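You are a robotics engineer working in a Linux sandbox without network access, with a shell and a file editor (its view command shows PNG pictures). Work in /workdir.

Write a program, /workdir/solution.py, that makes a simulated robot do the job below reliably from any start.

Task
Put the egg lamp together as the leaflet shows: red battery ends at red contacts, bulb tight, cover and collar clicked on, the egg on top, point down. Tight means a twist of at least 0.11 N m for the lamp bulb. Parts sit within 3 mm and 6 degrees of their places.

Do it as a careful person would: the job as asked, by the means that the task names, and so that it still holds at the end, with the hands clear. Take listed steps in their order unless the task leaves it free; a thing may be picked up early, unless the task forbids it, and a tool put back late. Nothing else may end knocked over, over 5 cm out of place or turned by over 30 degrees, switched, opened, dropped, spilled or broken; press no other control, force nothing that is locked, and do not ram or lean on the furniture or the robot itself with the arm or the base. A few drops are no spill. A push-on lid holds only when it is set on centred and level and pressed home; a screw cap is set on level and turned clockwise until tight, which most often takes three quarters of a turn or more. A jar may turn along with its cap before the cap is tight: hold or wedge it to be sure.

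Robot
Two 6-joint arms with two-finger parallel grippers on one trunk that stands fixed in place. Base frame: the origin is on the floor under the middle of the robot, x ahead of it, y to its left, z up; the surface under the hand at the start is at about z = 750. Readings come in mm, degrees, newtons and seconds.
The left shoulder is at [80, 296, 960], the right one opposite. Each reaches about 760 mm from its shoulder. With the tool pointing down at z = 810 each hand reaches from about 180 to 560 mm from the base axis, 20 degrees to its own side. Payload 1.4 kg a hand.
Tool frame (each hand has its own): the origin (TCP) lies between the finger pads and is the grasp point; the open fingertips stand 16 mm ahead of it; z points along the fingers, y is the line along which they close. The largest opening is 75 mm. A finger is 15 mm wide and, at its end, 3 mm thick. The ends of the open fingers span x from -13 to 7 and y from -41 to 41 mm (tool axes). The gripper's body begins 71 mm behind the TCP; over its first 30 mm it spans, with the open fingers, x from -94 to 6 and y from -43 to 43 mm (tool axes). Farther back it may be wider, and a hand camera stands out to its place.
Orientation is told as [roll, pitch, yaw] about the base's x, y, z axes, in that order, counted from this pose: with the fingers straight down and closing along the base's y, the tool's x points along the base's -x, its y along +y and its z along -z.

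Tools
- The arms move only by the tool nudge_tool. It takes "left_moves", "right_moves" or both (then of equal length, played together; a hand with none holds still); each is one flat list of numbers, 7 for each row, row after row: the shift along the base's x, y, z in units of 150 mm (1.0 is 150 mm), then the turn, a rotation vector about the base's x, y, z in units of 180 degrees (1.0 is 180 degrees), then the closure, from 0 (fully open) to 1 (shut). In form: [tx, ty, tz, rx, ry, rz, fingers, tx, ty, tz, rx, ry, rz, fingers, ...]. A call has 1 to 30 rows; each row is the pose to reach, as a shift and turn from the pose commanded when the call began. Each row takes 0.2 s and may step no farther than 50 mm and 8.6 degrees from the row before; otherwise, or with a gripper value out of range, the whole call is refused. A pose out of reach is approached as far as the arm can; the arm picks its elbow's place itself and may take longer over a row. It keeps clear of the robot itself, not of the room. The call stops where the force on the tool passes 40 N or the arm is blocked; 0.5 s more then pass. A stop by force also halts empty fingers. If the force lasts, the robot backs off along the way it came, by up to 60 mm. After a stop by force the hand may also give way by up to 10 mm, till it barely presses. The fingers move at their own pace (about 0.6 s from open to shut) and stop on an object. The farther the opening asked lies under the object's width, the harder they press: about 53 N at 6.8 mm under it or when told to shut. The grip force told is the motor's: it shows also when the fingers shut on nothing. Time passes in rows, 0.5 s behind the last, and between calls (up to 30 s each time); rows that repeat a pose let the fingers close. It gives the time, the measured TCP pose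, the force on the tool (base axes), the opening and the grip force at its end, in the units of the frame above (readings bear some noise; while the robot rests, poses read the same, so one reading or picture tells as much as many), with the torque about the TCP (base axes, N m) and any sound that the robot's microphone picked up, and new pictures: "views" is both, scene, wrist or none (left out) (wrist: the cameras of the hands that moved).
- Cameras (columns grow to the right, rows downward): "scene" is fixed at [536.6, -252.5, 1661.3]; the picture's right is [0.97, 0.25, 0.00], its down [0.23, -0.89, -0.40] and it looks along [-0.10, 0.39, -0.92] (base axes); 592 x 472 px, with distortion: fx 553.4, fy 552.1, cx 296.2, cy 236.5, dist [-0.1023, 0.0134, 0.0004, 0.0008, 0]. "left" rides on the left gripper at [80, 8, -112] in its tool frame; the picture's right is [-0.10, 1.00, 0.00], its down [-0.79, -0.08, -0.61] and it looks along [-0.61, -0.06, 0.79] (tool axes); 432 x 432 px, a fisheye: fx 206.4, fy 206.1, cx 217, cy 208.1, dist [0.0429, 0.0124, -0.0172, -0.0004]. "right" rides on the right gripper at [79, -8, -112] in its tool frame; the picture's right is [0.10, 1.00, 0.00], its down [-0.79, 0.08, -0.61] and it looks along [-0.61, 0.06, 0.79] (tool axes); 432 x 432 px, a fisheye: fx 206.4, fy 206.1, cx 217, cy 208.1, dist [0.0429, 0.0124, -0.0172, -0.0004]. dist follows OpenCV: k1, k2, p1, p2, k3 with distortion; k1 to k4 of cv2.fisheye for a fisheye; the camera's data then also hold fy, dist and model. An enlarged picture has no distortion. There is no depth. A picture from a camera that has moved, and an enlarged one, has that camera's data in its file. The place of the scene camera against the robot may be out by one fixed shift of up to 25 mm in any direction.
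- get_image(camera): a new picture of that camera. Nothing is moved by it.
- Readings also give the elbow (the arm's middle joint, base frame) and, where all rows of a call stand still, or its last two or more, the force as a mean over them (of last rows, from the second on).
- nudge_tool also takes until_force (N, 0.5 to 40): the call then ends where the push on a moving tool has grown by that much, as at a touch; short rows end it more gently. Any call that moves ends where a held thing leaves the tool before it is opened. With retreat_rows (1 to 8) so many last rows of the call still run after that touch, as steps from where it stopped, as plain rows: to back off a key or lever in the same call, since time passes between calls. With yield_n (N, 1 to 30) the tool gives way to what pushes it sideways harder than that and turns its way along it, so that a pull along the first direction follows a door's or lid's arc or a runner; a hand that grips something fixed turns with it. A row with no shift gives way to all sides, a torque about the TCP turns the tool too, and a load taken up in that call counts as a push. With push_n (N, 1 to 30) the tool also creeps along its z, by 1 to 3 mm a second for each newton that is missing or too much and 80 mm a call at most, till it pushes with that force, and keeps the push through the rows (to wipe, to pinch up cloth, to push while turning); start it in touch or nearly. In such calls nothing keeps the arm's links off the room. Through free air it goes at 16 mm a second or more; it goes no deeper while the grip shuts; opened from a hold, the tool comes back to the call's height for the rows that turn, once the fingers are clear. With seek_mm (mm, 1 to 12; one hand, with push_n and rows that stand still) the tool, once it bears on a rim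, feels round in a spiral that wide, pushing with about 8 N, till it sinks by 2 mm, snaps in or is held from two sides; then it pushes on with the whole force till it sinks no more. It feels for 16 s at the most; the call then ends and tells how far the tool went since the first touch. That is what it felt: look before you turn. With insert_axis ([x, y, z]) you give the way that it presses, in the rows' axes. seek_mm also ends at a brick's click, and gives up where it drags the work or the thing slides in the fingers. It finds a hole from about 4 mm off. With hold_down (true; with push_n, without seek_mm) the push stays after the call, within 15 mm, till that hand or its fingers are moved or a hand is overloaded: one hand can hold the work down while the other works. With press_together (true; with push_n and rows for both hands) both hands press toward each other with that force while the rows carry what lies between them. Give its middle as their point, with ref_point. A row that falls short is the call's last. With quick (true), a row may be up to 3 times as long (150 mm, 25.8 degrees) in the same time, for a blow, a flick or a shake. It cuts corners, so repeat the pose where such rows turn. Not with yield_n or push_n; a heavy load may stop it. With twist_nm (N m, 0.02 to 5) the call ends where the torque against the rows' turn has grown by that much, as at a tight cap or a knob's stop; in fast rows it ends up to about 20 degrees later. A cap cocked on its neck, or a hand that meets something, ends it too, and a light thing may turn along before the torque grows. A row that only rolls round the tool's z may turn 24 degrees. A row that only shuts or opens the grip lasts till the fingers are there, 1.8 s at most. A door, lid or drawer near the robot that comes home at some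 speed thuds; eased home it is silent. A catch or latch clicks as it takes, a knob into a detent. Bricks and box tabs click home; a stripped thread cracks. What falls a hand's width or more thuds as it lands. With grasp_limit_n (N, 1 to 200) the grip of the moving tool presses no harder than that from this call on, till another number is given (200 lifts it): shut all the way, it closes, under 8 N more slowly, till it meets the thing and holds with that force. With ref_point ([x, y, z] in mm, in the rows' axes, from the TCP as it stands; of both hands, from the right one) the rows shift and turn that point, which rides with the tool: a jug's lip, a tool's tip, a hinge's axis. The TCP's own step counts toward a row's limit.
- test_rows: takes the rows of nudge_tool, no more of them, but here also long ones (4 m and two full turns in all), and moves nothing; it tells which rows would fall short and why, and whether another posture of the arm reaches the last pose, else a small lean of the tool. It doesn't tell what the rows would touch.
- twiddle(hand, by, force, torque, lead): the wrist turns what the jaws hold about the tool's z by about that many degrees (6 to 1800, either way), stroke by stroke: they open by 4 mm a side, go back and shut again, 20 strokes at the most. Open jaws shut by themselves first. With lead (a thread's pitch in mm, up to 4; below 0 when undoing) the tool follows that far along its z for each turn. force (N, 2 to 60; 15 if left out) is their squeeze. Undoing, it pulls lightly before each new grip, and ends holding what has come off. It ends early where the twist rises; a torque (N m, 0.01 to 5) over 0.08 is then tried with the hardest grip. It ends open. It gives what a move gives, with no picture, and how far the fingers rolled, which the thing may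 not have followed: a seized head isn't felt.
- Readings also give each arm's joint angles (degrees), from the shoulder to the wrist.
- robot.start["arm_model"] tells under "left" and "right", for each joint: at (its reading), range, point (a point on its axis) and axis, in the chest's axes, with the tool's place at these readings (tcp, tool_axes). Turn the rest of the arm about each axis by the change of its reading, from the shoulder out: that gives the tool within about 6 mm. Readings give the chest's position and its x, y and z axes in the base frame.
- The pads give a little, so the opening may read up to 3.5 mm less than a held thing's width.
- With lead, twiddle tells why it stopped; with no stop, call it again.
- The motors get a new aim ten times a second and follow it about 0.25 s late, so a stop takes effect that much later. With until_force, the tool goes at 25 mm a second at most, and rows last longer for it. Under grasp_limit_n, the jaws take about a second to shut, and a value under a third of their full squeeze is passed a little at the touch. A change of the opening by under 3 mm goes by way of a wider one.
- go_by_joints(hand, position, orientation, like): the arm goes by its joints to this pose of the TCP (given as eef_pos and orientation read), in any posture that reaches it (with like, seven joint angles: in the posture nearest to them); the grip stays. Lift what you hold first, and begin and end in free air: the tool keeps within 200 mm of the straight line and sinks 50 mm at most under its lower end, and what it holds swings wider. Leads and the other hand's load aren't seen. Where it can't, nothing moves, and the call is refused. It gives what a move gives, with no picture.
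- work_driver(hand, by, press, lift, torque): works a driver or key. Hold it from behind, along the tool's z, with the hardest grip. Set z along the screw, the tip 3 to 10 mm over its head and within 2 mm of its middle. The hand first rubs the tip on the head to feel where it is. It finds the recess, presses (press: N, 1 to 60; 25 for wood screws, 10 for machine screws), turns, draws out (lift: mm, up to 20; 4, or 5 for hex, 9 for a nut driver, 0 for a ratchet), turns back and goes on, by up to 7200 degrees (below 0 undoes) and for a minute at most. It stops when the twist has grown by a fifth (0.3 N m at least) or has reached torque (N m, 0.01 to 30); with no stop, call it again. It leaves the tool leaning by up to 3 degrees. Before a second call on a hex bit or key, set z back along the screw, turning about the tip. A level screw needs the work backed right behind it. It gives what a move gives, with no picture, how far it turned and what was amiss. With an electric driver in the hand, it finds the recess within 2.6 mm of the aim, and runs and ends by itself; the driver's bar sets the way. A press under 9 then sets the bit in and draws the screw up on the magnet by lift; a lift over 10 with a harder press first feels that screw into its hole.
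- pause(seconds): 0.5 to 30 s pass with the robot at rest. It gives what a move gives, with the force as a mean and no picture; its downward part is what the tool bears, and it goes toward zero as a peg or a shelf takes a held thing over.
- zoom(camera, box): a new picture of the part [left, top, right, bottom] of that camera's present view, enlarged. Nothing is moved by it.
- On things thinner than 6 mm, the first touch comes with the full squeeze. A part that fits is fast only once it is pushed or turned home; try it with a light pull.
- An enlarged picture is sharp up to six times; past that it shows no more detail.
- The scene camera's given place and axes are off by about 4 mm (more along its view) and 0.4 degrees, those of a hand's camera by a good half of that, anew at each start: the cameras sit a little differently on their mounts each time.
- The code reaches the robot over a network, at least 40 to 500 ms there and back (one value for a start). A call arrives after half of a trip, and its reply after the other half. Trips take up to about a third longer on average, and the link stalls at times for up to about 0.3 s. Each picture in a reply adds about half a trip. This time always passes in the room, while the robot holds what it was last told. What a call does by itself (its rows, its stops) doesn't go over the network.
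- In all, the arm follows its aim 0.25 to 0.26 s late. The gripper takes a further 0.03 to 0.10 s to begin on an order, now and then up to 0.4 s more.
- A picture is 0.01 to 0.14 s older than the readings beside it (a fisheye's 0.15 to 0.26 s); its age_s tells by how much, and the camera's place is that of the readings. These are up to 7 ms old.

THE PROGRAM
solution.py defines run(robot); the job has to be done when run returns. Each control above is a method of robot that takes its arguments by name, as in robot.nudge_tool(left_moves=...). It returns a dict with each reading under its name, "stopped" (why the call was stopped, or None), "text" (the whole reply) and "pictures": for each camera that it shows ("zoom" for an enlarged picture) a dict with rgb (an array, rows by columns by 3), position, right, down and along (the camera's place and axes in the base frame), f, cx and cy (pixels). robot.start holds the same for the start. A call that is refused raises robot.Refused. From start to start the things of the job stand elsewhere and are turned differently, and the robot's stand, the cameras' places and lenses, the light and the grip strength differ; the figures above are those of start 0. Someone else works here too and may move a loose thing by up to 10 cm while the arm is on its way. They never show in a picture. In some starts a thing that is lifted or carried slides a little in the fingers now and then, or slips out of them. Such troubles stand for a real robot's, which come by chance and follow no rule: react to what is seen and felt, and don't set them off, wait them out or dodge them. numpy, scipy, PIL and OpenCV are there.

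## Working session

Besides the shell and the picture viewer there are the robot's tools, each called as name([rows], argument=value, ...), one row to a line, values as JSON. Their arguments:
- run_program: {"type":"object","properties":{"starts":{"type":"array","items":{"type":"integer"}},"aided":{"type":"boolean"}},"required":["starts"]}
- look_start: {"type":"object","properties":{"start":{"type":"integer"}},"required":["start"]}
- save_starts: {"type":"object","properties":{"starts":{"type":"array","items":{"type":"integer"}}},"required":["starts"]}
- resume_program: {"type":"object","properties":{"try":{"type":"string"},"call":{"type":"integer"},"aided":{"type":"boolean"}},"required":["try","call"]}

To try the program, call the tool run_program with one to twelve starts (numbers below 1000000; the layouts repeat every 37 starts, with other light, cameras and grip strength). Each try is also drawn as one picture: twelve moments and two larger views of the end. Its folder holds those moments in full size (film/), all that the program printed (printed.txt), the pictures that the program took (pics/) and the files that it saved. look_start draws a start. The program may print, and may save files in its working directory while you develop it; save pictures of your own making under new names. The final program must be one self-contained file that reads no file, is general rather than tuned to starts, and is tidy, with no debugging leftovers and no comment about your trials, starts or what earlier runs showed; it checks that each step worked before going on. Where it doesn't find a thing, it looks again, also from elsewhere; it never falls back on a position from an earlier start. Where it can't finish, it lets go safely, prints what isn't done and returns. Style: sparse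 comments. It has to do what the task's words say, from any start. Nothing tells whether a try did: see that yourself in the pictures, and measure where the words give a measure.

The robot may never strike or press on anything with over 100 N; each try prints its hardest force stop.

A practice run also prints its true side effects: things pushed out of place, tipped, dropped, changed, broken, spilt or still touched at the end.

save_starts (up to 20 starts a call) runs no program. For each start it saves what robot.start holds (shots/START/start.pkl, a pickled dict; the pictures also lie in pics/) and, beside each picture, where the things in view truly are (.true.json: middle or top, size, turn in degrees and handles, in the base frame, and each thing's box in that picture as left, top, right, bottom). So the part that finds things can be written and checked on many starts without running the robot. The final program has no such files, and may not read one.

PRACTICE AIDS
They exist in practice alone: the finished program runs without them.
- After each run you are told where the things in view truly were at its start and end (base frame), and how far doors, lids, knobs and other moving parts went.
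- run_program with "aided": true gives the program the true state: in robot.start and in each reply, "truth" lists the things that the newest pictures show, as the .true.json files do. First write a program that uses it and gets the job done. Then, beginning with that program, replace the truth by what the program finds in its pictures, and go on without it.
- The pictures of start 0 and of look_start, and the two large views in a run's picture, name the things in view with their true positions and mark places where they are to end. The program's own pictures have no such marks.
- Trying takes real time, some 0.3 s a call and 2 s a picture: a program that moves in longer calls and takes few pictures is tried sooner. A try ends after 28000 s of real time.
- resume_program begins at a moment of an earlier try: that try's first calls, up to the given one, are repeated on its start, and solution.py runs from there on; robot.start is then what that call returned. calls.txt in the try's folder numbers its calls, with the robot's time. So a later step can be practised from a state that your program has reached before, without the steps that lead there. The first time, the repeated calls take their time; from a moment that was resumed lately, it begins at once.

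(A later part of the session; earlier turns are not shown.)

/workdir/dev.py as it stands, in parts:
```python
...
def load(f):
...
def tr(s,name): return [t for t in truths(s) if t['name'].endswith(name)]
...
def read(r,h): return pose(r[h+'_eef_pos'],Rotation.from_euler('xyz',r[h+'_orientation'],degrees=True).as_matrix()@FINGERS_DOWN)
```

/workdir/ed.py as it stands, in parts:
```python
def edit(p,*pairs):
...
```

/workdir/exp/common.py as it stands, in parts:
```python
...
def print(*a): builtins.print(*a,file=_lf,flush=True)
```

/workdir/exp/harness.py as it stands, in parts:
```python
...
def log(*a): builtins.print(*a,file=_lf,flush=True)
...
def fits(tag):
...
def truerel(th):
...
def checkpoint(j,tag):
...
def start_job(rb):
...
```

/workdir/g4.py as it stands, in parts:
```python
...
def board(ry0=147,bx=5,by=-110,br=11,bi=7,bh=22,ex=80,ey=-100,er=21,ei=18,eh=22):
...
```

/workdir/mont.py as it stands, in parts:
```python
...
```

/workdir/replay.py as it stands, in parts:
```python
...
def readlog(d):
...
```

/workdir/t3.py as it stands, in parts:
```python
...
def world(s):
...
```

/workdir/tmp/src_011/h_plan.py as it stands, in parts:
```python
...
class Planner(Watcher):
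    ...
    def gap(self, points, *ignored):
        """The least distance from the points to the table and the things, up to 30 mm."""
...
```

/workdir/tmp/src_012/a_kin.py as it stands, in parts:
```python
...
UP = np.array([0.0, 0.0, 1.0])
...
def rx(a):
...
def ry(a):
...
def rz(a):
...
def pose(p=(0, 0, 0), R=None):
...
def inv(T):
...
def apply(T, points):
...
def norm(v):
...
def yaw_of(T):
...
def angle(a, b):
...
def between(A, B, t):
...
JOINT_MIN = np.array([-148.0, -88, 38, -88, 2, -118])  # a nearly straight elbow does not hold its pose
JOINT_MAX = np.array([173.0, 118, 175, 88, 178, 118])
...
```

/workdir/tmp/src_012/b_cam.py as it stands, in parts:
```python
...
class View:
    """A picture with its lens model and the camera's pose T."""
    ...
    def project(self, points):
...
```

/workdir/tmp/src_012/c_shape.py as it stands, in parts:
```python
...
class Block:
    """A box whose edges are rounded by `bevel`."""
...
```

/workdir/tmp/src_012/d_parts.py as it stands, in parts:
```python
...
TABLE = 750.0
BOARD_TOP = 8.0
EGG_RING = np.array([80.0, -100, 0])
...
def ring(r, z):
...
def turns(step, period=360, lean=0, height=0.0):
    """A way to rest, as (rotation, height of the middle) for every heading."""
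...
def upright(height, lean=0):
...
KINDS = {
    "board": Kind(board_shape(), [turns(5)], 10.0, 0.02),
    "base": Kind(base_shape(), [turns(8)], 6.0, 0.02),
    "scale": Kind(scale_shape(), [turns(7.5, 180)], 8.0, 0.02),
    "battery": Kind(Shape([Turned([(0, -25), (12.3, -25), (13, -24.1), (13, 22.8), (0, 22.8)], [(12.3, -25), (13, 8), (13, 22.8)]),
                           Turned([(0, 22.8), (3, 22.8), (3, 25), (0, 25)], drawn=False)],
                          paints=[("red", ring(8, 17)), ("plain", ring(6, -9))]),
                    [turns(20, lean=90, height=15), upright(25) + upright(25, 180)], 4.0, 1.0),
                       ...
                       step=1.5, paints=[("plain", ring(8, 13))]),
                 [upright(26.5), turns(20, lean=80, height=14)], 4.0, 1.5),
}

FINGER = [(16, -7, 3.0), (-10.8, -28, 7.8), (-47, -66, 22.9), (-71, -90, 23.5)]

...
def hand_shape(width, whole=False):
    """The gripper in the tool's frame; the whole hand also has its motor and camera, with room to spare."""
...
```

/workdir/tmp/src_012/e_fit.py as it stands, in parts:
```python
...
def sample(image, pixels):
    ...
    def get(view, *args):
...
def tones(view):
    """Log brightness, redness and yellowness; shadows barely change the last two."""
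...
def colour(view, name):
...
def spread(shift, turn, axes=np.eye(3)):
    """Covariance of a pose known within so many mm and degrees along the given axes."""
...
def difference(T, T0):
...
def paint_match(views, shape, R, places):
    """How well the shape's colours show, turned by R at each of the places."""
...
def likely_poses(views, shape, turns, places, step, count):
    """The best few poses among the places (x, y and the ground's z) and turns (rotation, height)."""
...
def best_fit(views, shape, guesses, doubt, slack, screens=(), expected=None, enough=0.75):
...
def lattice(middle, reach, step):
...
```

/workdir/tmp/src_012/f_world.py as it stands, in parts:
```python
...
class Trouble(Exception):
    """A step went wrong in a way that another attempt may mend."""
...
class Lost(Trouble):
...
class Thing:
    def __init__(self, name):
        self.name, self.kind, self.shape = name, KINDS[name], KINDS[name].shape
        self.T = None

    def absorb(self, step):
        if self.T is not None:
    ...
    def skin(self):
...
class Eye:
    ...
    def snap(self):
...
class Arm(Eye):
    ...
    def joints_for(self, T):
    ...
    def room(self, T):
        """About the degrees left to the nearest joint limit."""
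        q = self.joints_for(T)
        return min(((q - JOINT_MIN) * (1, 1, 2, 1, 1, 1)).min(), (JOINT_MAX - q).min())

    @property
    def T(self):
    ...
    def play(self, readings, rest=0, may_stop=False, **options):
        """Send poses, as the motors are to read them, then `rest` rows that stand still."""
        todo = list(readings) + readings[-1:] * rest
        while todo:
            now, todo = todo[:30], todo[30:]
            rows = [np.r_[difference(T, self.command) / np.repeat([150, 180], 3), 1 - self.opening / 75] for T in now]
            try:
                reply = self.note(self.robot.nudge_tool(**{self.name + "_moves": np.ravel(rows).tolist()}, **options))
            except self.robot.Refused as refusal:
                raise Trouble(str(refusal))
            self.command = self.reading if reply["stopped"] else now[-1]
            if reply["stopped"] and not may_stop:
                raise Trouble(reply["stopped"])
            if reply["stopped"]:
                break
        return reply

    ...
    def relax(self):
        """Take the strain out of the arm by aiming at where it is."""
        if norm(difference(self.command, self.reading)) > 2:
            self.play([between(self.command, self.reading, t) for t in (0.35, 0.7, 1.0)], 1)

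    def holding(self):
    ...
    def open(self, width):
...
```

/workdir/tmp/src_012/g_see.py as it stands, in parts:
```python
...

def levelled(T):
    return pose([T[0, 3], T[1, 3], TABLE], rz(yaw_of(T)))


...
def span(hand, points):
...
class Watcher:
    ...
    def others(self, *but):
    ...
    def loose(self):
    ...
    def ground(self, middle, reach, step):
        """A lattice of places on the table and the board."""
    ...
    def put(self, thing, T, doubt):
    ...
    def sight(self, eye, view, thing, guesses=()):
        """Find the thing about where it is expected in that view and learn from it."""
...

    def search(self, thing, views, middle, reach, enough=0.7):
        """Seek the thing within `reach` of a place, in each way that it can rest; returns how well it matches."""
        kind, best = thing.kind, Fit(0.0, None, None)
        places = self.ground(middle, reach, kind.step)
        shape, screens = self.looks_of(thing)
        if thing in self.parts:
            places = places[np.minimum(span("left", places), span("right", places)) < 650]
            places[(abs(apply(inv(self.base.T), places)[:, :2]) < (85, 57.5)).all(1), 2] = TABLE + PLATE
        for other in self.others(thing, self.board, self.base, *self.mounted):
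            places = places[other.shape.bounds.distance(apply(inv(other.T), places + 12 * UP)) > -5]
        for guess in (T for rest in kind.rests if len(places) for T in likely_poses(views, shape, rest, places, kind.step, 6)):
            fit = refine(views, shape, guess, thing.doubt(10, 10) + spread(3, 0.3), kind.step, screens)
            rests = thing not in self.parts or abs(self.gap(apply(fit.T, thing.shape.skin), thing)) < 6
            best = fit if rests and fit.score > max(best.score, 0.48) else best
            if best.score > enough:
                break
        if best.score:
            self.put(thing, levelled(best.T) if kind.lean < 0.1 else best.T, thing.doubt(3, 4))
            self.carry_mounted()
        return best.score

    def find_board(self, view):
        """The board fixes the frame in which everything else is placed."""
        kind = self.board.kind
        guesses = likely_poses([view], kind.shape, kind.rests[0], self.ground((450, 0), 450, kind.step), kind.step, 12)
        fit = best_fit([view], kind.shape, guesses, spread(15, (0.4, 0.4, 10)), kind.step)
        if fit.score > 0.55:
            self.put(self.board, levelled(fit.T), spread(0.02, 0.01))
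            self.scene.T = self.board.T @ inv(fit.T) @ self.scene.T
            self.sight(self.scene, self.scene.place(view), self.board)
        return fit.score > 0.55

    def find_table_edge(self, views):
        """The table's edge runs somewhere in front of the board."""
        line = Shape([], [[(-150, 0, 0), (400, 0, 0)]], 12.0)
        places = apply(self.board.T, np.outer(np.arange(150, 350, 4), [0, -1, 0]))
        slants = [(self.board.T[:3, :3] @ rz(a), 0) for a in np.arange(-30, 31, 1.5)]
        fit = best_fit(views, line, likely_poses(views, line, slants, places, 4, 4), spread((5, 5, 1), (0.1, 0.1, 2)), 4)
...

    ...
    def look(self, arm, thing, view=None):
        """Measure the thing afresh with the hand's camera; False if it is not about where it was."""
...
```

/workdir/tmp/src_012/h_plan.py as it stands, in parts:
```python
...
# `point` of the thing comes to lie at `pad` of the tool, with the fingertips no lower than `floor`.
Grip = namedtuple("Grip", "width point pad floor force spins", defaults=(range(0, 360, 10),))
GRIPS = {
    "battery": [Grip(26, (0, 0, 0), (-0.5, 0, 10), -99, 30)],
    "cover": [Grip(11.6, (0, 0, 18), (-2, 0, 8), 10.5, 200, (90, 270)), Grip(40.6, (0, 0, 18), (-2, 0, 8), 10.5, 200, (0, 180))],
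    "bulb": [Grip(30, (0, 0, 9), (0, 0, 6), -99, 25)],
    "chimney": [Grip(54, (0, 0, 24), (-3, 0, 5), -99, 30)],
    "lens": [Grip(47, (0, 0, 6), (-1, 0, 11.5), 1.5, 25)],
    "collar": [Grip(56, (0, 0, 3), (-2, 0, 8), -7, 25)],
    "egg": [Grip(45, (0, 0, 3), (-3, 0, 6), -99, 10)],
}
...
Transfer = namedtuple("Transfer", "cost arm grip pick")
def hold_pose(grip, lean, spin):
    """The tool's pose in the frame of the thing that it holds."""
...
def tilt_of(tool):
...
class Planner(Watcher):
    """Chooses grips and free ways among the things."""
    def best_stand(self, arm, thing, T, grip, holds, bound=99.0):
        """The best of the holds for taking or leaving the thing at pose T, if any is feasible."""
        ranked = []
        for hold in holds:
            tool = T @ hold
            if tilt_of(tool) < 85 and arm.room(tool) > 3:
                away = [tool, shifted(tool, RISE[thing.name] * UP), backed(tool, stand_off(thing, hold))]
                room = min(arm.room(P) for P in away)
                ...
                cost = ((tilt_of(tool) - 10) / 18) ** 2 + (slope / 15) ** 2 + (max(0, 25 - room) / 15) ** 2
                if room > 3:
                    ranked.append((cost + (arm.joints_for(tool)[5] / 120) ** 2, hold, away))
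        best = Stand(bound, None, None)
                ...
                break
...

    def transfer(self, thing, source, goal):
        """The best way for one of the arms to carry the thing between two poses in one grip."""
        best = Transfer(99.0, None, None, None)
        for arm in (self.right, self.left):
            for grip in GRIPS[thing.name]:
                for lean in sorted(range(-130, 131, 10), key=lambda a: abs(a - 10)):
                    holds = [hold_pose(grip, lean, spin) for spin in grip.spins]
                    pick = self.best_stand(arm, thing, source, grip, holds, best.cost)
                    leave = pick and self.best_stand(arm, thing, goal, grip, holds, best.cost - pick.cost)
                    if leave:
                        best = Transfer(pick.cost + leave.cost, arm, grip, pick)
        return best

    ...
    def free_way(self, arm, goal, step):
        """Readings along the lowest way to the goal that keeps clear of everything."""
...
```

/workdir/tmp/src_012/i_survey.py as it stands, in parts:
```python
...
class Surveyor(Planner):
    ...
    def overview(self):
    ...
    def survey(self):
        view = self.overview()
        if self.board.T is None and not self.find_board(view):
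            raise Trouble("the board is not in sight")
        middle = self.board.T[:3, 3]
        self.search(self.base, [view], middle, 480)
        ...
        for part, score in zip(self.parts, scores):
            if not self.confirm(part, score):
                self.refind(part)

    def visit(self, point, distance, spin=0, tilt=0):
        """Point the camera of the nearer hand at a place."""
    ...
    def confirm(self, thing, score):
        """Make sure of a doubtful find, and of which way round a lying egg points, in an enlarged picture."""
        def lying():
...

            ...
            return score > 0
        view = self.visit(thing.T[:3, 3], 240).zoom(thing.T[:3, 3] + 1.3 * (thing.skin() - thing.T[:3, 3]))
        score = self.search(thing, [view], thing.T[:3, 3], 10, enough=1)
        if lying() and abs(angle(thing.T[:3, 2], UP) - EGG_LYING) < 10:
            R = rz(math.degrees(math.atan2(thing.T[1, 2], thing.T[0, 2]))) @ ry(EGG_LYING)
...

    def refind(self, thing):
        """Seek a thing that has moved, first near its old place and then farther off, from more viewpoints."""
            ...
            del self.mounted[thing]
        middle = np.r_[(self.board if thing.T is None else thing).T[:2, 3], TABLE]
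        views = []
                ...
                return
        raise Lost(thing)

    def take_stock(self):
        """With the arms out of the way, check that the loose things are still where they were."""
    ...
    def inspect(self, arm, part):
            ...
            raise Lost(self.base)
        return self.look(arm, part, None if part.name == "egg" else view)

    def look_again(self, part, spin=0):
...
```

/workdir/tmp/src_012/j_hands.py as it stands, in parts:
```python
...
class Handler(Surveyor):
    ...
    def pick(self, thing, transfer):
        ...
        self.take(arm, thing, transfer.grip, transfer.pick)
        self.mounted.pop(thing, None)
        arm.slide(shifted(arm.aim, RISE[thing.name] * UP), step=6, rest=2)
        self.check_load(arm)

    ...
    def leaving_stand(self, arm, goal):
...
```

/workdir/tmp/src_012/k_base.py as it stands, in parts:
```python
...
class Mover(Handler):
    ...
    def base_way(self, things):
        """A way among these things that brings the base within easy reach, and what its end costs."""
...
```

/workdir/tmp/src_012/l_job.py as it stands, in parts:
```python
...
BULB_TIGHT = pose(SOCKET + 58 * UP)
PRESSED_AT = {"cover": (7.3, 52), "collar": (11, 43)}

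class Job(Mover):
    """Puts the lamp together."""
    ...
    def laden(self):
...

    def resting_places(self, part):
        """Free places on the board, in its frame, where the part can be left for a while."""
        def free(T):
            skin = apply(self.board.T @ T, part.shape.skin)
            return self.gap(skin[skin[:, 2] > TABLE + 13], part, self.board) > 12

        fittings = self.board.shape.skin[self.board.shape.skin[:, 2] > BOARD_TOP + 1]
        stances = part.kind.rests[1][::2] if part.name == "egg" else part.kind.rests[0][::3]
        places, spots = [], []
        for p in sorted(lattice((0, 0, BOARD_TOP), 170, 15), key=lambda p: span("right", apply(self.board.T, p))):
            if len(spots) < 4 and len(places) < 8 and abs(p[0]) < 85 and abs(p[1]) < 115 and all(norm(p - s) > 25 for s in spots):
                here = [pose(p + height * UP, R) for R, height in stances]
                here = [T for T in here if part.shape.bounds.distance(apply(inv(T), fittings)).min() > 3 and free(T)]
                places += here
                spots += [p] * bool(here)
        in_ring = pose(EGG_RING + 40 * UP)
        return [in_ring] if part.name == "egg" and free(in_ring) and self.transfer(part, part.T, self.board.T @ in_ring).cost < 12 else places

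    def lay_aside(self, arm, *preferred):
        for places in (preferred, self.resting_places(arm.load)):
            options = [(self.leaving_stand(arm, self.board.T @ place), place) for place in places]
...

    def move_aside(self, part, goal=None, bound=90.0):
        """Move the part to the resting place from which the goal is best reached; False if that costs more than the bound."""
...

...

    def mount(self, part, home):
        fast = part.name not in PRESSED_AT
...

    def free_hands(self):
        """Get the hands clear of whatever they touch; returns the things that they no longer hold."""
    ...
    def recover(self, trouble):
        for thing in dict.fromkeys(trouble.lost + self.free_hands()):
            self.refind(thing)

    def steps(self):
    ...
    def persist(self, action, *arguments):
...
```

```bash
cd /workdir && cat ed.py && python3 - <<'E'
from ed import edit
edit('src/d_parts.py',
 ("[upright(26.5), turns(20, lean=80, height=14)], 4.0, 1.5),","[upright(26.5), turns(20, lean=80, height=14.5), turns(30, lean=122, height=21) + turns(45, lean=157, height=26)],\n                 4.0, 1.5),"),
 ("FINGER = [","TRUNK = Block((-200, -480, 600), (172, 480, 845))\nFINGER = ["))
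edit('src/f_world.py',
 ('''        """About the degrees left to the nearest joint limit."""
        q = self.joints_for(T)
        return min(((q - JOINT_MIN) * (1, 1, 2, 1, 1, 1)).min(), (JOINT_MAX - q).min())
''','''        """About the degrees left to the nearest joint limit, or the mm left to the robot's body."""
        q = self.joints_for(T)
        body = TRUNK.distance(apply(T, hand_shape(45, True).skin[::5]) - self.errors[6:9]).min() if T[0, 3] < 370 else 99
        return min(((q - JOINT_MIN) * (1, 1, 2, 1, 1, 1)).min(), (JOINT_MAX - q).min(), body)
'''),
 ('''            self.command = self.reading if reply["stopped"] else now[-1]
''','''            short = "out of reach" in reply["text"]
            self.command = self.reading if reply["stopped"] or short else now[-1]
            if short:
                raise Trouble("the %s arm falls short" % self.name)
'''),
 ('''        if norm(difference(self.command, self.reading)) > 2:
            self.play([between(self.command, self.reading, t) for t in (0.35, 0.7, 1.0)], 1)
''','''        strain = norm(difference(self.command, self.reading))
        if strain > 2:
            self.play([between(self.command, self.reading, t) for t in np.linspace(0, 1, 4 + int(strain / 8))[1:]], 1)
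'''))
edit('src/g_see.py',
 ("def search(self, thing, views, middle, reach, enough=0.7):","def search(self, thing, views, middle, reach, enough=0.7, mistaken=()):"),
 ('''        if thing in self.parts:
            places = places[np.minimum''','''        for point in mistaken:
            places = places[np.linalg.norm((places - point)[:, :2], axis=1) > 20]
        if thing in self.parts:
            places = places[apply(inv(self.table_edge), places)[:, 1] > -40]
            places = places[np.minimum'''))
edit('src/h_plan.py',
 ('''Grip = namedtuple("Grip", "width point pad floor force spins", defaults=(range(0, 360, 10),))''',
  '''Grip = namedtuple("Grip", "width point pad floor force spins cost", defaults=(range(0, 360, 10), 0))'''),
 ('''[Grip(30, (0, 0, 9), (0, 0, 6), -99, 25)]''','''[Grip(30, (0, 0, 9), (0, 0, 6), -99, 25), Grip(30, (0, 0, 11), (0, 0, 12), -99, 25, cost=3)]'''),
 ('''[Grip(45, (0, 0, 3), (-3, 0, 6), -99, 10)]''','''[Grip(45, (0, 0, 3), (-3, 0, 6), -99, 10), Grip(45, (0, 0, 3), (-1, 0, 11), -99, 10, cost=3)]'''),
 ('''        ranked = []
        for hold in holds:
            tool = T @ hold
            if tilt_of(tool) < 85 and arm.room(tool) > 3:''','''        ranked, least = [], -3 if thing is arm.load else 3
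        for hold in holds:
            tool = T @ hold
            if tilt_of(tool) < 85 and arm.room(tool) > least:'''),
 ('''                if room > 3:
                    ranked.append((cost + ''','''                if room > least:
                    ranked.append((cost + grip.cost + '''))
edit('src/i_survey.py',
 (('''        middle = np.r_[(self.board if''','''        raise Lost(thing)

    def take_stock'''),'''        last, views, mistaken = thing.T, [], []
        middle = np.r_[(self.board.T if last is None else last)[:2, 3], TABLE]
        for spin, distance, reach in ((-30, 280, 0), (30, 280, 150), (None, None, 300), (0, 350, 480), (60, 350, 600)):
            views.append(self.visit(middle, distance, spin).snap() if distance else self.overview())
            for _ in range(2):
                score = reach and self.search(thing, views, middle, reach, mistaken=mistaken)
                if not score:
                    break
                mistaken.append(thing.T[:3, 3])
                if self.confirm(thing, score):
                    return
                thing.T = last
'''),
 (('''        """Make sure of a doubtful find''','''        view = self.visit(thing.T[:3, 3], 240)'''),'''        """Make sure of a doubtful find, and of how a fallen thing lies, in an enlarged picture."""
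        fallen = thing.name != "battery" and score and angle(thing.T[:3, 2], UP) > 20
        if thing is self.base or not score or (score > 0.7 and not fallen):
            return score > 0
'''),
 ('''if lying() and abs(''','''if thing.name == "egg" and abs('''))
E
sed -n '/def confirm/,/def take_stock/p' src/i_survey.py
```

```text
def edit(p,*pairs):
    s=open(p).read()
    for a,b in pairs:
        if isinstance(a,tuple):
            i=s.index(a[0]);j=s.index(a[1],i) if a[1] else len(s);s=s[:i]+b+s[j:]
        else:
            assert a in s,(p,a);s=s.replace(a,b)
    open(p,'w').write(s)
    def confirm(self, thing, score):
        """Make sure of a doubtful find, and of how a fallen thing lies, in an enlarged picture."""
        fallen = thing.name != "battery" and score and angle(thing.T[:3, 2], UP) > 20
        if thing is self.base or not score or (score > 0.7 and not fallen):
            return score > 0
        view = self.visit(thing.T[:3, 3], 240).zoom(thing.T[:3, 3] + 1.3 * (thing.skin() - thing.T[:3, 3]))
        score = self.search(thing, [view], thing.T[:3, 3], 10, enough=1)
        if thing.name == "egg" and abs(angle(thing.T[:3, 2], UP) - EGG_LYING) < 10:
            R = rz(math.degrees(math.atan2(thing.T[1, 2], thing.T[0, 2]))) @ ry(EGG_LYING)
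            self.put(thing, pose(thing.T[:3, 3], R), spread(3, 1))
        return score > 0.55

    def refind(self, thing):
        """Seek a thing that has moved, first near its old place and then farther off, from more viewpoints."""
        if thing in self.mounted:
            self.refind(self.base)
            if any(self.look_again(thing, spin) for spin in (-40, 40)):
                return
            del self.mounted[thing]
        last, views, mistaken = thing.T, [], []
        middle = np.r_[(self.board.T if last is None else last)[:2, 3], TABLE]
        for spin, distance, reach in ((-30, 280, 0), (30, 280, 150), (None, None, 300), (0, 350, 480), (60, 350, 600)):
            views.append(self.visit(middle, distance, spin).snap() if distance else self.overview())
            for _ in range(2):
                score = reach and self.search(thing, views, middle, reach, mistaken=mistaken)
                if not score:
                    break
                mistaken.append(thing.T[:3, 3])
                if self.confirm(thing, score):
                    return
                thing.T = last
        raise Lost(thing)

    def take_stock(self):
```

```bash
cd /workdir && python3 - <<'E'
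from ed import edit
edit('src/i_survey.py',
 (('''    def confirm(self, thing, score):''','''        view = self.visit(thing.T[:3, 3], 240)'''),'''    def confirm(self, thing):
        """Make sure of a find, and of how the thing rests, in an enlarged picture."""
'''),
 ('''                if self.confirm(thing, score):''','''                if thing is self.base or self.confirm(thing):'''),
 ('''                score = reach and self.search(thing, views, middle, reach, mistaken=mistaken)
                if not score:
''','''                if not (reach and self.search(thing, views, middle, reach, mistaken=mistaken)):
'''),
 ('''            if not self.confirm(part, score):
                self.refind(part)''','''            sure = score > 0.7 and (part.name == "battery" or angle(part.T[:3, 2], UP) < 20)
            if not (sure or score and self.confirm(part)):
                self.refind(part)'''))
edit('src/l_job.py',
 (('''    def resting_places(self, part):''','''    def lay_aside('''),'''    def resting_places(self, part):
        """Free places on the board, in its frame, where the part can be left for a while."""
        def free(T):
            skin = apply(self.board.T @ T, part.shape.skin)
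            return self.gap(skin[skin[:, 2] > TABLE + 13], part, self.board) > 12

        fittings = self.board.shape.skin[self.board.shape.skin[:, 2] > BOARD_TOP + 1]
        stances = [stance for rest in part.kind.rests[part.name == "egg":2] for stance in rest[::1 + len(rest) // 7]]
        places, spots = [pose(EGG_RING + 40 * UP)] * (part.name == "egg"), []
        for p in sorted(lattice((0, 0, BOARD_TOP), 170, 15), key=lambda p: span("right", apply(self.board.T, p))):
            if len(spots) < 4 and abs(p[0]) < 85 and abs(p[1]) < 115 and all(norm(p - s) > 25 for s in spots):
                here = [pose(p + height * UP, R) for R, height in stances]
                here = [T for T in here if part.shape.bounds.distance(apply(inv(T), fittings)).min() > 3 and free(T)]
                places += here
                spots += [p] * bool(here)
        return list(filter(free, places))

'''),
 (('''    def move_aside(''','''    def mount('''),'''    def move_aside(self, part, goal, bound=90.0):
        """Move the part to the resting place from which the goal is best reached; False if that costs more than the bound."""
        best = None
        for place in self.resting_places(part):
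            T = self.board.T @ place
            then = self.transfer(part, T, goal, min(bound, 50)).cost + 6 * (abs(T[2, 2] - goal[2, 2]) > 0.5)
            first = self.transfer(part, part.T, T, bound - then)
            if first.arm:
                bound, best = first.cost + then, (first, place)
        if best:
            self.pick(part, best[0])
            self.lay_aside(best[0].arm, best[1])
        return bool(best)

    def make_room(self, part):
        """Move the nearest loose neighbour of a part away from it."""
        gaps = {p: p.shape.distance(apply(inv(p.T), part.skin())).min() for p in self.loose() if p is not part}
        neighbour = min(gaps, key=gaps.get, default=None)
        return bool(gaps) and gaps[neighbour] < 60 and self.move_aside(neighbour, self.base.T @ dict(self.steps())[neighbour])

    def fetch(self, part, home):
        """Take the part up in a grip in which it can be left at its home; returns the arm and its stand there."""
        for _ in range(5):
            for arm in self.laden():
                stand = arm.load is part and self.leaving_stand(arm, self.base.T @ home)
                if stand:
                    return arm, stand
                self.lay_aside(arm)
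            direct = self.transfer(part, part.T, self.base.T @ home)
            if direct.cost > 6 and self.move_aside(part, self.base.T @ home, direct.cost - 5):
                continue
            if direct.arm:
                self.pick(part, direct)
            elif not self.make_room(part):
                break
        raise Trouble("no hand can bring the %s to its place" % part.name)

    def sits(self, part, home):
        """Whether the part was last seen in its place, as nearly as a picture can tell."""
        if part not in self.mounted:
            return False
        seen, (sideways, lean) = self.mounted[part], SEEN_WITHIN.get(part.name, (4, 5))
        off = seen[:3, 3] - home[:3, 3]
        lowest = -9 if part.name == "bulb" else -4
        return norm(off[:2]) < sideways and lowest < off[2] < 4 and angle(seen[:3, 2], home[:3, 2]) < lean

'''),
 ('''PRESSED_AT = {''','''SEEN_WITHIN = {"battery": (9, 11), "bulb": (4, 12), "chimney": (4, 9), "egg": (3, 4.5)}
PRESSED_AT = {'''))
edit('src/h_plan.py',
 ('''    def transfer(self, thing, source, goal):''','''    def transfer(self, thing, source, goal, bound=99.0):'''),
 ('''Transfer(99.0, None, None, None)''','''Transfer(bound, None, None, None)'''),
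 ('''            for grip in GRIPS[thing.name]:
                for lean in sorted(range(-130, 131, 10), key=lambda a: abs(a - 10)):
                    holds = [hold_pose(grip, lean, spin) for spin in grip.spins]
                    pick = self.best_stand(arm, thing, source, grip, holds, best.cost)
                    leave = pick and self.best_stand(arm, thing, goal, grip, holds, best.cost - pick.cost)
                    if leave:
                        best = Transfer(pick.cost + leave.cost, arm, grip, pick)
''','''            for grip, lean in product(GRIPS[thing.name], sorted(range(-130, 131, 10), key=lambda a: abs(a - 10))):
                holds = [hold_pose(grip, lean, spin) for spin in grip.spins if 2 * grip.cost < best.cost]
                pick = self.best_stand(arm, thing, source, grip, holds, best.cost)
                leave = pick and self.best_stand(arm, thing, goal, grip, holds, best.cost - pick.cost)
                if leave:
                    best = Transfer(pick.cost + leave.cost, arm, grip, pick)
'''))
E
cat > t7.py <<'E'
# fallen things: does the planner find a route?
import sys
from t3 import *
rng=np.random.default_rng(int(sys.argv[1]))
CASES=[('bulb',72,14),('bulb',90,15),('bulb',157,26),('egg',76,22),('battery',90,13),('chimney',90,27)]
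CASES=[c for c in CASES if len(sys.argv)<4 or c[0]==sys.argv[3]]
for k in range(int(sys.argv[2])):
    s=int(rng.integers(20));j=world(s);name,tilt,h=CASES[k%len(CASES)]
    c,w=j.base_way(j.others(j.base));j.base.T=w[-1]
    for p,home in j.steps():
        if p.name==name:break
        p.T=j.base.T@home;j.mounted[p]=home
    T0=p.T
    while 1:
        q=T0[:3,3]+np.r_[rng.uniform(-90,90,2),0];q=j.ground(q,1,5);q=q[len(q)//2]
        p.T=pose(q+UP*h,rz(rng.uniform(0,360))@ry(tilt))
        if j.gap(p.skin(),p)>-1.5 and apply(inv(j.table_edge),q)[1]>10:break
    acts=[];t0=time.time();start=p.T
    def pick(th,t):
        a=t.arm;a.load,a.grip,a.grasp=th,t.grip,inv(t.pick.hold);acts.append(f'{th.name[:3]}:{a.name[0]}{t.cost:.0f}/{tilt_of(th.T@t.pick.hold):.0f}'+'*'*(t.grip.cost>0))
    def lay(a,*pref):
        if not pref:raise Trouble('layaside')
        a.load.T=j.board.T@pref[0];acts.append(f'lay{angle(pref[0][:3,2],UP):.0f}');a.load=None
    j.pick,j.lay_aside=pick,lay
    try:a,st=j.fetch(p,home);r=f'ok {tilt_of(j.base.T@home@st.hold):.0f}'
    except Trouble as t:r='FAIL '+str(t)[:9];pickle.dump([t.T for t in [j.board,j.base,j.scale]+j.parts],open(f'tmp/fail_{sys.argv[1]}_{k}.pkl','wb'))
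    print(k,s,name,tilt,apply(inv(j.board.T),start[:3,3])[:2].round(),*acts,r,'t%.0f'%(time.time()-t0),flush=True)
E
(timeout 560 ./py t7.py 1 24 > tmp/o1.txt 2>&1 &) ; timeout 560 ./py t7.py 2 24 > tmp/o2.txt 2>&1; sleep 5; cat tmp/o1.txt tmp/o2.txt
```

```text
0 9 bulb 72 [  25. -130.] bul:l18/12* ok 60 t28
1 10 bulb 90 [  34. -124.] bul:r26/28* ok 70 t25
2 19 bulb 157 [  31. -141.] bul:l11/39 lay80 bul:r7/40 ok 40 t47
3 2 egg 76 [114. -29.] egg:l12/11 ok 70 t11
4 5 battery 90 [-151. -160.] bat:r3/20 ok 20 t0
5 10 chimney 90 [79. 87.] chi:r16/36 lay0 chi:r1/20 ok 20 t7
6 1 bulb 72 [ -72. -113.] bul:l7/32 ok 40 t7
7 2 bulb 90 [ -56. -103.] bul:r11/30 ok 60 t19
8 16 bulb 157 [  11. -171.] FAIL no hand c t49
9 17 egg 76 [ 91. -34.] egg:l7/27 ok 50 t5
10 0 battery 90 [-19. -79.] bul:l0/10 lay0 bat:r5/0 ok 5 t40
11 9 chimney 90 [-37.  79.] chi:l1/10 lay90 chi:r12/36 ok 60 t10
12 19 bulb 72 [ 34. -21.] bul:l12/12 ok 60 t25
13 16 bulb 90 [  61. -148.] bul:r19/36* ok 60 t27
14 6 bulb 157 [-26. -82.] bul:l8/37 lay80 bul:r7/40 ok 40 t54
15 1 egg 76 [  29. -127.] egg:r6/36 ok 40 t4
16 3 battery 90 [-102. -137.] bat:r2/10 ok 11 t0
17 8 chimney 90 [109.  57.] chi:l13/44 lay0 chi:r1/20 ok 20 t9
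18 1 bulb 72 [  16. -134.] bul:l9/32 ok 40 t8
19 8 bulb 90 [ -35. -151.] bul:r2/10 lay80 bul:r8/30 ok 50 t31
20 17 bulb 157 [  5. -40.] bul:l16/41* lay80 bul:r7/40 ok 40 t67
21 15 egg 76 [115. -25.] egg:r6/36 ok 40 t1
0 16 bulb 72 [ -71. -110.] bul:l6/32 ok 40 t1
1 5 bulb 90 [ -27. -165.] bul:l10/30 ok 60 t11
2 6 bulb 157 [ -16. -137.] bul:r8/47 lay80 bul:r10/20 ok 60 t49
3 11 egg 76 [  51. -144.] egg:r16/11 ok 80 t8
4 17 battery 90 [ -52. -169.] bat:r3/14 ok 10 t1
5 13 chimney 90 [170.  92.] chi:l5/31 lay90 chi:l8/40 ok 50 t9
6 19 bulb 72 [ 36. -84.] bul:l11/24 ok 50 t18
7 4 bulb 90 [-42. -83.] bul:l2/0 lay80 bul:l8/40 ok 40 t38
8 9 bulb 157 [ 24. -68.] bul:l8/37 lay80 bul:l9/20 ok 60 t53
9 17 egg 76 [136. -42.] egg:r6/37 ok 40 t4
10 17 battery 90 [-163.  -93.] bat:l1/10 lay90 bat:r1/10 ok 10 t11
11 12 chimney 90 [95. 59.] chi:l4/31 lay90 chi:l9/41 ok 50 t14
12 9 bulb 72 [  -5. -137.] bul:r11/32* ok 40 t23
13 19 bulb 90 [-40. -59.] bul:r12/30 ok 60 t22
14 15 bulb 157 [-36. -73.] bul:l18/44* lay80 bul:r7/40 ok 40 t49
15 10 egg 76 [  76. -166.] egg:r6/27 ok 50 t3
16 10 battery 90 [-190. -156.] bat:l3/10 lay90 bat:r2/10 ok 10 t13
17 2 chimney 90 [-121.   45.] chi:r17/28 ok 70 t4
18 10 bulb 72 [-131. -166.] bul:l6/22 ok 50 t1
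19 16 bulb 90 [ -61. -141.] bul:l2/10 lay80 bul:l8/30 ok 50 t34
20 7 bulb 157 [ -25. -180.] FAIL no hand c t9
21 13 egg 76 [ 73. -58.] egg:l13/11 ok 70 t8
22 14 battery 90 [-48. -33.] bat:l1/10 lay90 bat:l3/10 lay90 bat:r8/40 ok 41 t89
23 4 chimney 90 [62. 39.] chi:l11/31 ok 60 t8
```

```bash
cd /workdir && cat tune.py | head -30; cat > t8.py <<'E'
from dev import *
from replay import readlog
import collections
D=collections.defaultdict(list)
for d in sorted(glob.glob('runs/012_start*')):
    L=readlog(d);f=open(d+'/fits.pkl','rb')
    while 1:
        try:r=pickle.load(f)
        except EOFError:break
        sh=KINDS[r['name']].shape
        if not sh.paints or float(r['tag'].split()[-1])<0.5 or r['n']<24 or not L[r['n']][2]['pictures']:continue
        v=View(list(L[r['n']][2]['pictures'].values())[0]);v.T=r['cam']
        if r['hand']:v.screens=[(hand_shape(round(r['hand'][0])),r['hand'][1])]
        T=r['T'];D[r['tag'].split()[0],r['name']].append(float(paint_match([v],sh,T[:3,:3],T[None,:3,3])[0]))
        if r['name']=='battery':D[r['tag'].split()[0],'flipped'].append(-float(paint_match([v],sh,T[:3,:3]@rx(180),T[None,:3,3])[0]))
for k,v in D.items():print(k,len(v),np.sort(v)[:5],np.median(v).round(2))
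E
./py t8.py
```

```text
from dev import *
from replay import readlog
def observations(d,name,kind=None):
    d='runs/'+d.replace('_','_start');L=readlog(d);out=[]
    F=[];f=open(d+'/fits.pkl','rb')
    while 1:
        try:x=pickle.load(f)
        except EOFError:break
        F+=x if isinstance(x,list) else [x]
    for f in F:
        if f['name']==name and f['n']>24 and 'zoom' in L[f['n']][2]['pictures'] and (kind is None or f['tag'].startswith(kind)):
            v=View(L[f['n']][2]['pictures']['zoom']);v.T=f['cam'];v.tag=f"{d[-2:]}:{f['n']}{f['tag'][0]}";v.truth=L[f['n']][2].get('truth');v.fit=f
            v.screens=[(hand_shape(round(f['hand'][0])),f['hand'][1])]+[(KINDS[n].shape,T) for n,T in f['screens']];out.append([v,f['T']])
    return out
def tune(make,par,obs,fixed=(),sigmas=(4,3,2,2,1.4,1.4,1),sd=2.0):
    free=[k for k in par if k not in fixed];par=dict(par);p0=dict(par);doubt=spread(10,4)
    for sg in sigmas:
        sh=make(**par);alt=[make(**{**par,k:par[k]+.2}) for k in free];K=len(free);N=K+6*len(obs)
        H=np.zeros((N,N));g=np.zeros(N);H[:K,:K]=np.eye(K)/sd**2;g[:K]=[(p0[k]-par[k])/sd**2 for k in free];sc=[]
        for i,(v,T) in enumerate(obs):
            P,t=outline(v,sh,T);u,n=normals(v,T,P,t);o,w=edge_offsets(v,u,n,sg);W=apply(T,P);sc.append(w.mean())
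            J=np.stack([((v.project(W+.1*e)-u)*n).sum(-1)*10 for e in np.eye(3)],-1);J=np.c_[J,np.cross(W-T[:3,3],J)*math.pi/180]
            D=[]
            for a in alt:
                P2,t2=a.edges(apply(inv(T),v.T[:3,3]));u2,n2=normals(v,T,P2,t2)
                d,j=cKDTree(np.c_[P2,n2*6]).query(np.c_[P,n*6])
                x=((u2[j]-u)*unit(n+n2[j])).sum(-1)/.2;x[(d>3)|(abs(x)>2.2*np.linalg.norm(J[:,:3],axis=1))]=0;D.append(x)
            J=np.c_[np.array(D).T,J];ix=np.r_[:K,K+6*i:K+6*i+6]
            H[np.ix_(ix,ix)]+=J.T@(J*w[:,None])/4;g[ix]+=J.T@(w*o)/4;H[K+6*i:K+6*i+6,K+6*i:K+6*i+6]+=np.linalg.inv(doubt)
        x=np.linalg.solve(H,g)
('sight', 'board') 52 [0.64 0.65 0.69 0.69 0.7 ] 0.84
('sight', 'base') 393 [0.4 0.5 0.5 0.5 0.5] 0.8
('sight', 'battery') 88 [0.01 0.04 0.12 0.12 0.17] 0.5
('sight', 'flipped') 88 [-0. -0. -0. -0. -0.] 0.0
('load', 'battery') 89 [0.   0.   0.   0.   0.02] 0.37
('load', 'flipped') 89 [-0. -0. -0. -0. -0.] 0.0
('sight', 'cover') 47 [0.93 0.95 0.96 0.97 0.98] 1.0
('load', 'cover') 54 [0.92 0.94 0.96 0.97 0.97] 1.0
('sight', 'bulb') 211 [1. 1. 1. 1. 1.] 1.0
('load', 'bulb') 33 [1. 1. 1. 1. 1.] 1.0
('sight', 'lens') 33 [0.98 1.   1.   1.   1.  ] 1.0
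('load', 'lens') 33 [1. 1. 1. 1. 1.] 1.0
('sight', 'collar') 34 [1. 1. 1. 1. 1.] 1.0
('load', 'collar') 34 [1. 1. 1. 1. 1.] 1.0
('sight', 'egg') 46 [0.85 0.9  0.9  0.95 1.  ] 1.0
('load', 'egg') 52 [0.46 0.58 0.92 0.96 0.99] 1.0
```

```bash
cd /workdir && python3 - <<'E'
s=open('t8.py').read()
i=s.index("        T=r['T'];D[");j=s.index("for k,v in D.items()")
s=s[:i]+'''        T=r['T']
        if r['name']!='battery':continue
        for name,pts in sh.paints:
            u=v.project(apply(T,pts));c=sample(colour(v,name),u).mean(0)
            D[r['tag'].split()[0],name].append(c[0]/max(c[1],.3))
            if name=='plain':
                t=np.median(sample(tones(v),u),0)
                for k in range(3):D['tone',k].append(t[k])
'''+"for k,v in D.items():print(k,len(v),np.percentile(v,[0,2,10,50,90,98,100]))\n"
open('t8.py','w').write(s)
E
./py t8.py
```

```text
('sight', 'red') 88 [0.01 0.1  0.26 0.51 1.   1.   1.  ]
('sight', 'plain') 88 [0.37 0.43 0.5  0.99 1.   1.   1.  ]
('tone', 0) 177 [2.42 2.56 2.78 3.11 3.61 3.71 3.77]
('tone', 1) 177 [-0.08 -0.06 -0.02  0.07  0.7   0.96  1.33]
('tone', 2) 177 [-0.03 -0.01  0.04  0.12  0.2   0.24  0.27]
('load', 'red') 89 [0.   0.   0.06 0.42 0.88 0.88 0.88]
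('load', 'plain') 89 [0.29 0.33 0.38 0.89 1.   1.   1.  ]
```

```bash
cd /workdir && python3 - <<'E'
from ed import edit
edit('src/d_parts.py',('''paints=[("red", ring(8, 17)), ("plain", ring(6, -9))]''','''paints=[("red", ring(9, 19)), ("plain", ring(6, -13))]'''))
E
./py t8.py | grep -v tone
```

```text
('sight', 'red') 88 [0.05 0.21 0.3  0.62 1.   1.   1.  ]
('sight', 'plain') 88 [0.52 0.6  0.62 1.   1.   1.   1.  ]
('load', 'red') 89 [0.   0.   0.14 0.5  0.88 0.89 0.9 ]
('load', 'plain') 89 [0.41 0.46 0.53 0.94 1.   1.   1.  ]
```

```bash
cd /workdir && python3 - <<'E'
from ed import edit
edit('src/g_see.py',
 (('''    def find_board(self, view):''','''    def find_table_edge'''),'''    def find_board(self, eye, view):
        """The board fixes the frame in which everything else is placed."""
        kind, lean = self.board.kind, 0.4 if eye is self.scene else 4
        guesses = likely_poses([view], kind.shape, kind.rests[0], self.ground(AHEAD, 450, kind.step), kind.step, 12)
        fit = best_fit([view], kind.shape, guesses, spread(15, (lean, lean, 10)), kind.step)
        if fit.score > 0.55:
            self.put(self.board, levelled(fit.T), spread(0.02, 0.01))
            if eye is self.scene:
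                eye.T = self.board.T @ inv(fit.T) @ eye.T
                self.sight(eye, eye.place(view), self.board)
        return fit.score > 0.55

'''),
 ('''def levelled(T):''','''AHEAD = np.array([450, 0, TABLE])


def levelled(T):'''))
edit('src/i_survey.py',
 ('''        if self.board.T is None and not self.find_board(view):
            raise Trouble("the board is not in sight")
''','''        if self.board.T is None and not self.find_board(self.scene, view):
            arms = (self.visit(AHEAD + (0, y, 0), 350) for y in (120, -50))
            if not any(self.find_board(arm, arm.snap()) for arm in arms):
                raise Trouble("the board is not in sight")
'''),
 ('''        return self.look(arm, part, None if part.name == "egg" else view)
''','''        if part.name != "battery" and paint_match([view], part.shape, part.T[:3, :3], part.T[None, :3, 3])[0] < 0.3:
            return False
        return self.look(arm, part, None if part.name == "egg" else view)
'''))
edit('src/f_world.py',
 ('''        self.T = None

    def absorb''','''        self.T = self.taken_from = None

    def absorb'''))
edit('src/j_hands.py',
 ('''        self.mounted.pop(thing, None)
''','''        self.mounted.pop(thing, None)
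        thing.taken_from = thing.T
'''))
edit('src/l_job.py',
 ('''        for places in (preferred, self.resting_places(arm.load)):''','''        for places in (preferred, self.resting_places(arm.load), [inv(self.board.T) @ arm.load.taken_from]):'''),
 ('''        for thing in dict.fromkeys(trouble.lost + self.free_hands()):
            self.refind(thing)
''','''        dropped = self.free_hands()
        for part, home in self.steps():
            if part in dropped and norm((self.base.T @ home - part.T)[:2, 3]) < 30:
                self.mounted.setdefault(part, home)  # it may have fallen into its place: look there first
        for thing in dict.fromkeys(trouble.lost + dropped):
            self.refind(thing)
'''))
E
cat > t9.py <<'E'
from dev import *
from replay import readlog
for s in (0,3,7):
    L=readlog(f'runs/012_start{s}')
    class R: start=L[0][2]
    j=Job(R);k=next(i for i,x in enumerate(L) if i and 'left' in x[2]['pictures']);j.left.width=75
    v=j.left.place(View(L[k][2]['pictures']['left']));print(j.find_board(j.left,v),j.board.T is not None and (j.board.T[:3,3],yaw_of(j.board.T)),tr(s,'board')[0]['centre'])
E
./py t9.py
cat > exp/e10.py <<'E'
# stress: let chosen parts fall on the way
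_travel=Planner.travel;DROPPED=[]
def travel(s,arm,goal,rest=3):
    th=arm.load
    if th and th in s.parts and th not in DROPPED:
        DROPPED.append(th)
        if RNG.random()<CHANCE[th.name]:
            way=s.free_way(arm,goal,22);k=int(RNG.integers(3,min(len(way),13)+1)) if RNG.random()<0.8 and len(way)>3 else len(way)
            arm.play(way[:k]);log('  ',RB.n,'DROP',th.name,(arm.T@arm.grasp)[:3,3])
            arm.opening=min(75,arm.width+10);arm.play([arm.command],2);arm.opening=0.;arm.play([arm.command],3)
            raise Trouble('dropped')
    return _travel(s,arm,goal,rest)
Planner.travel=travel
CHANCE=dict(battery=.3,cover=.4,bulb=.7,chimney=.4,lens=.4,collar=.4,egg=.7)
def experiment(robot):
    global RNG;RNG=np.random.default_rng(int(abs(robot.start['left_eef_pos'][0]*10)))
    j,resumed=start_job(robot)
    try:
        if not resumed: j.persist(j.survey);checkpoint(j,'survey')
        j.persist(j.draw_base_near);checkpoint(j,'base')
        for part,home in j.steps():
            if part in j.fixed:continue
            j.persist(j.take_stock);j.persist(j.mount,part,home);checkpoint(j,part.name)
    except Trouble as t:
        log('FAILED',t);print('FAILED',t);j.persist(j.free_hands)
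    j.persist(j.withdraw);j.scene.snap()
    for p in j.parts:log('FINAL',p.name,truerel(p))
E
./mk.sh e10
```

```text
True (array([391.44, 119.4 , 750.  ]), -41.15552683698396) [400.0, 128.0, 765.0]
True (array([406.08, 157.84, 750.  ]), -56.45474658367526) [424.0, 154.0, 765.0]
True (array([386.73,  78.89, 750.  ]), -46.79765139188755) [397.0, 63.0, 765.0]
```

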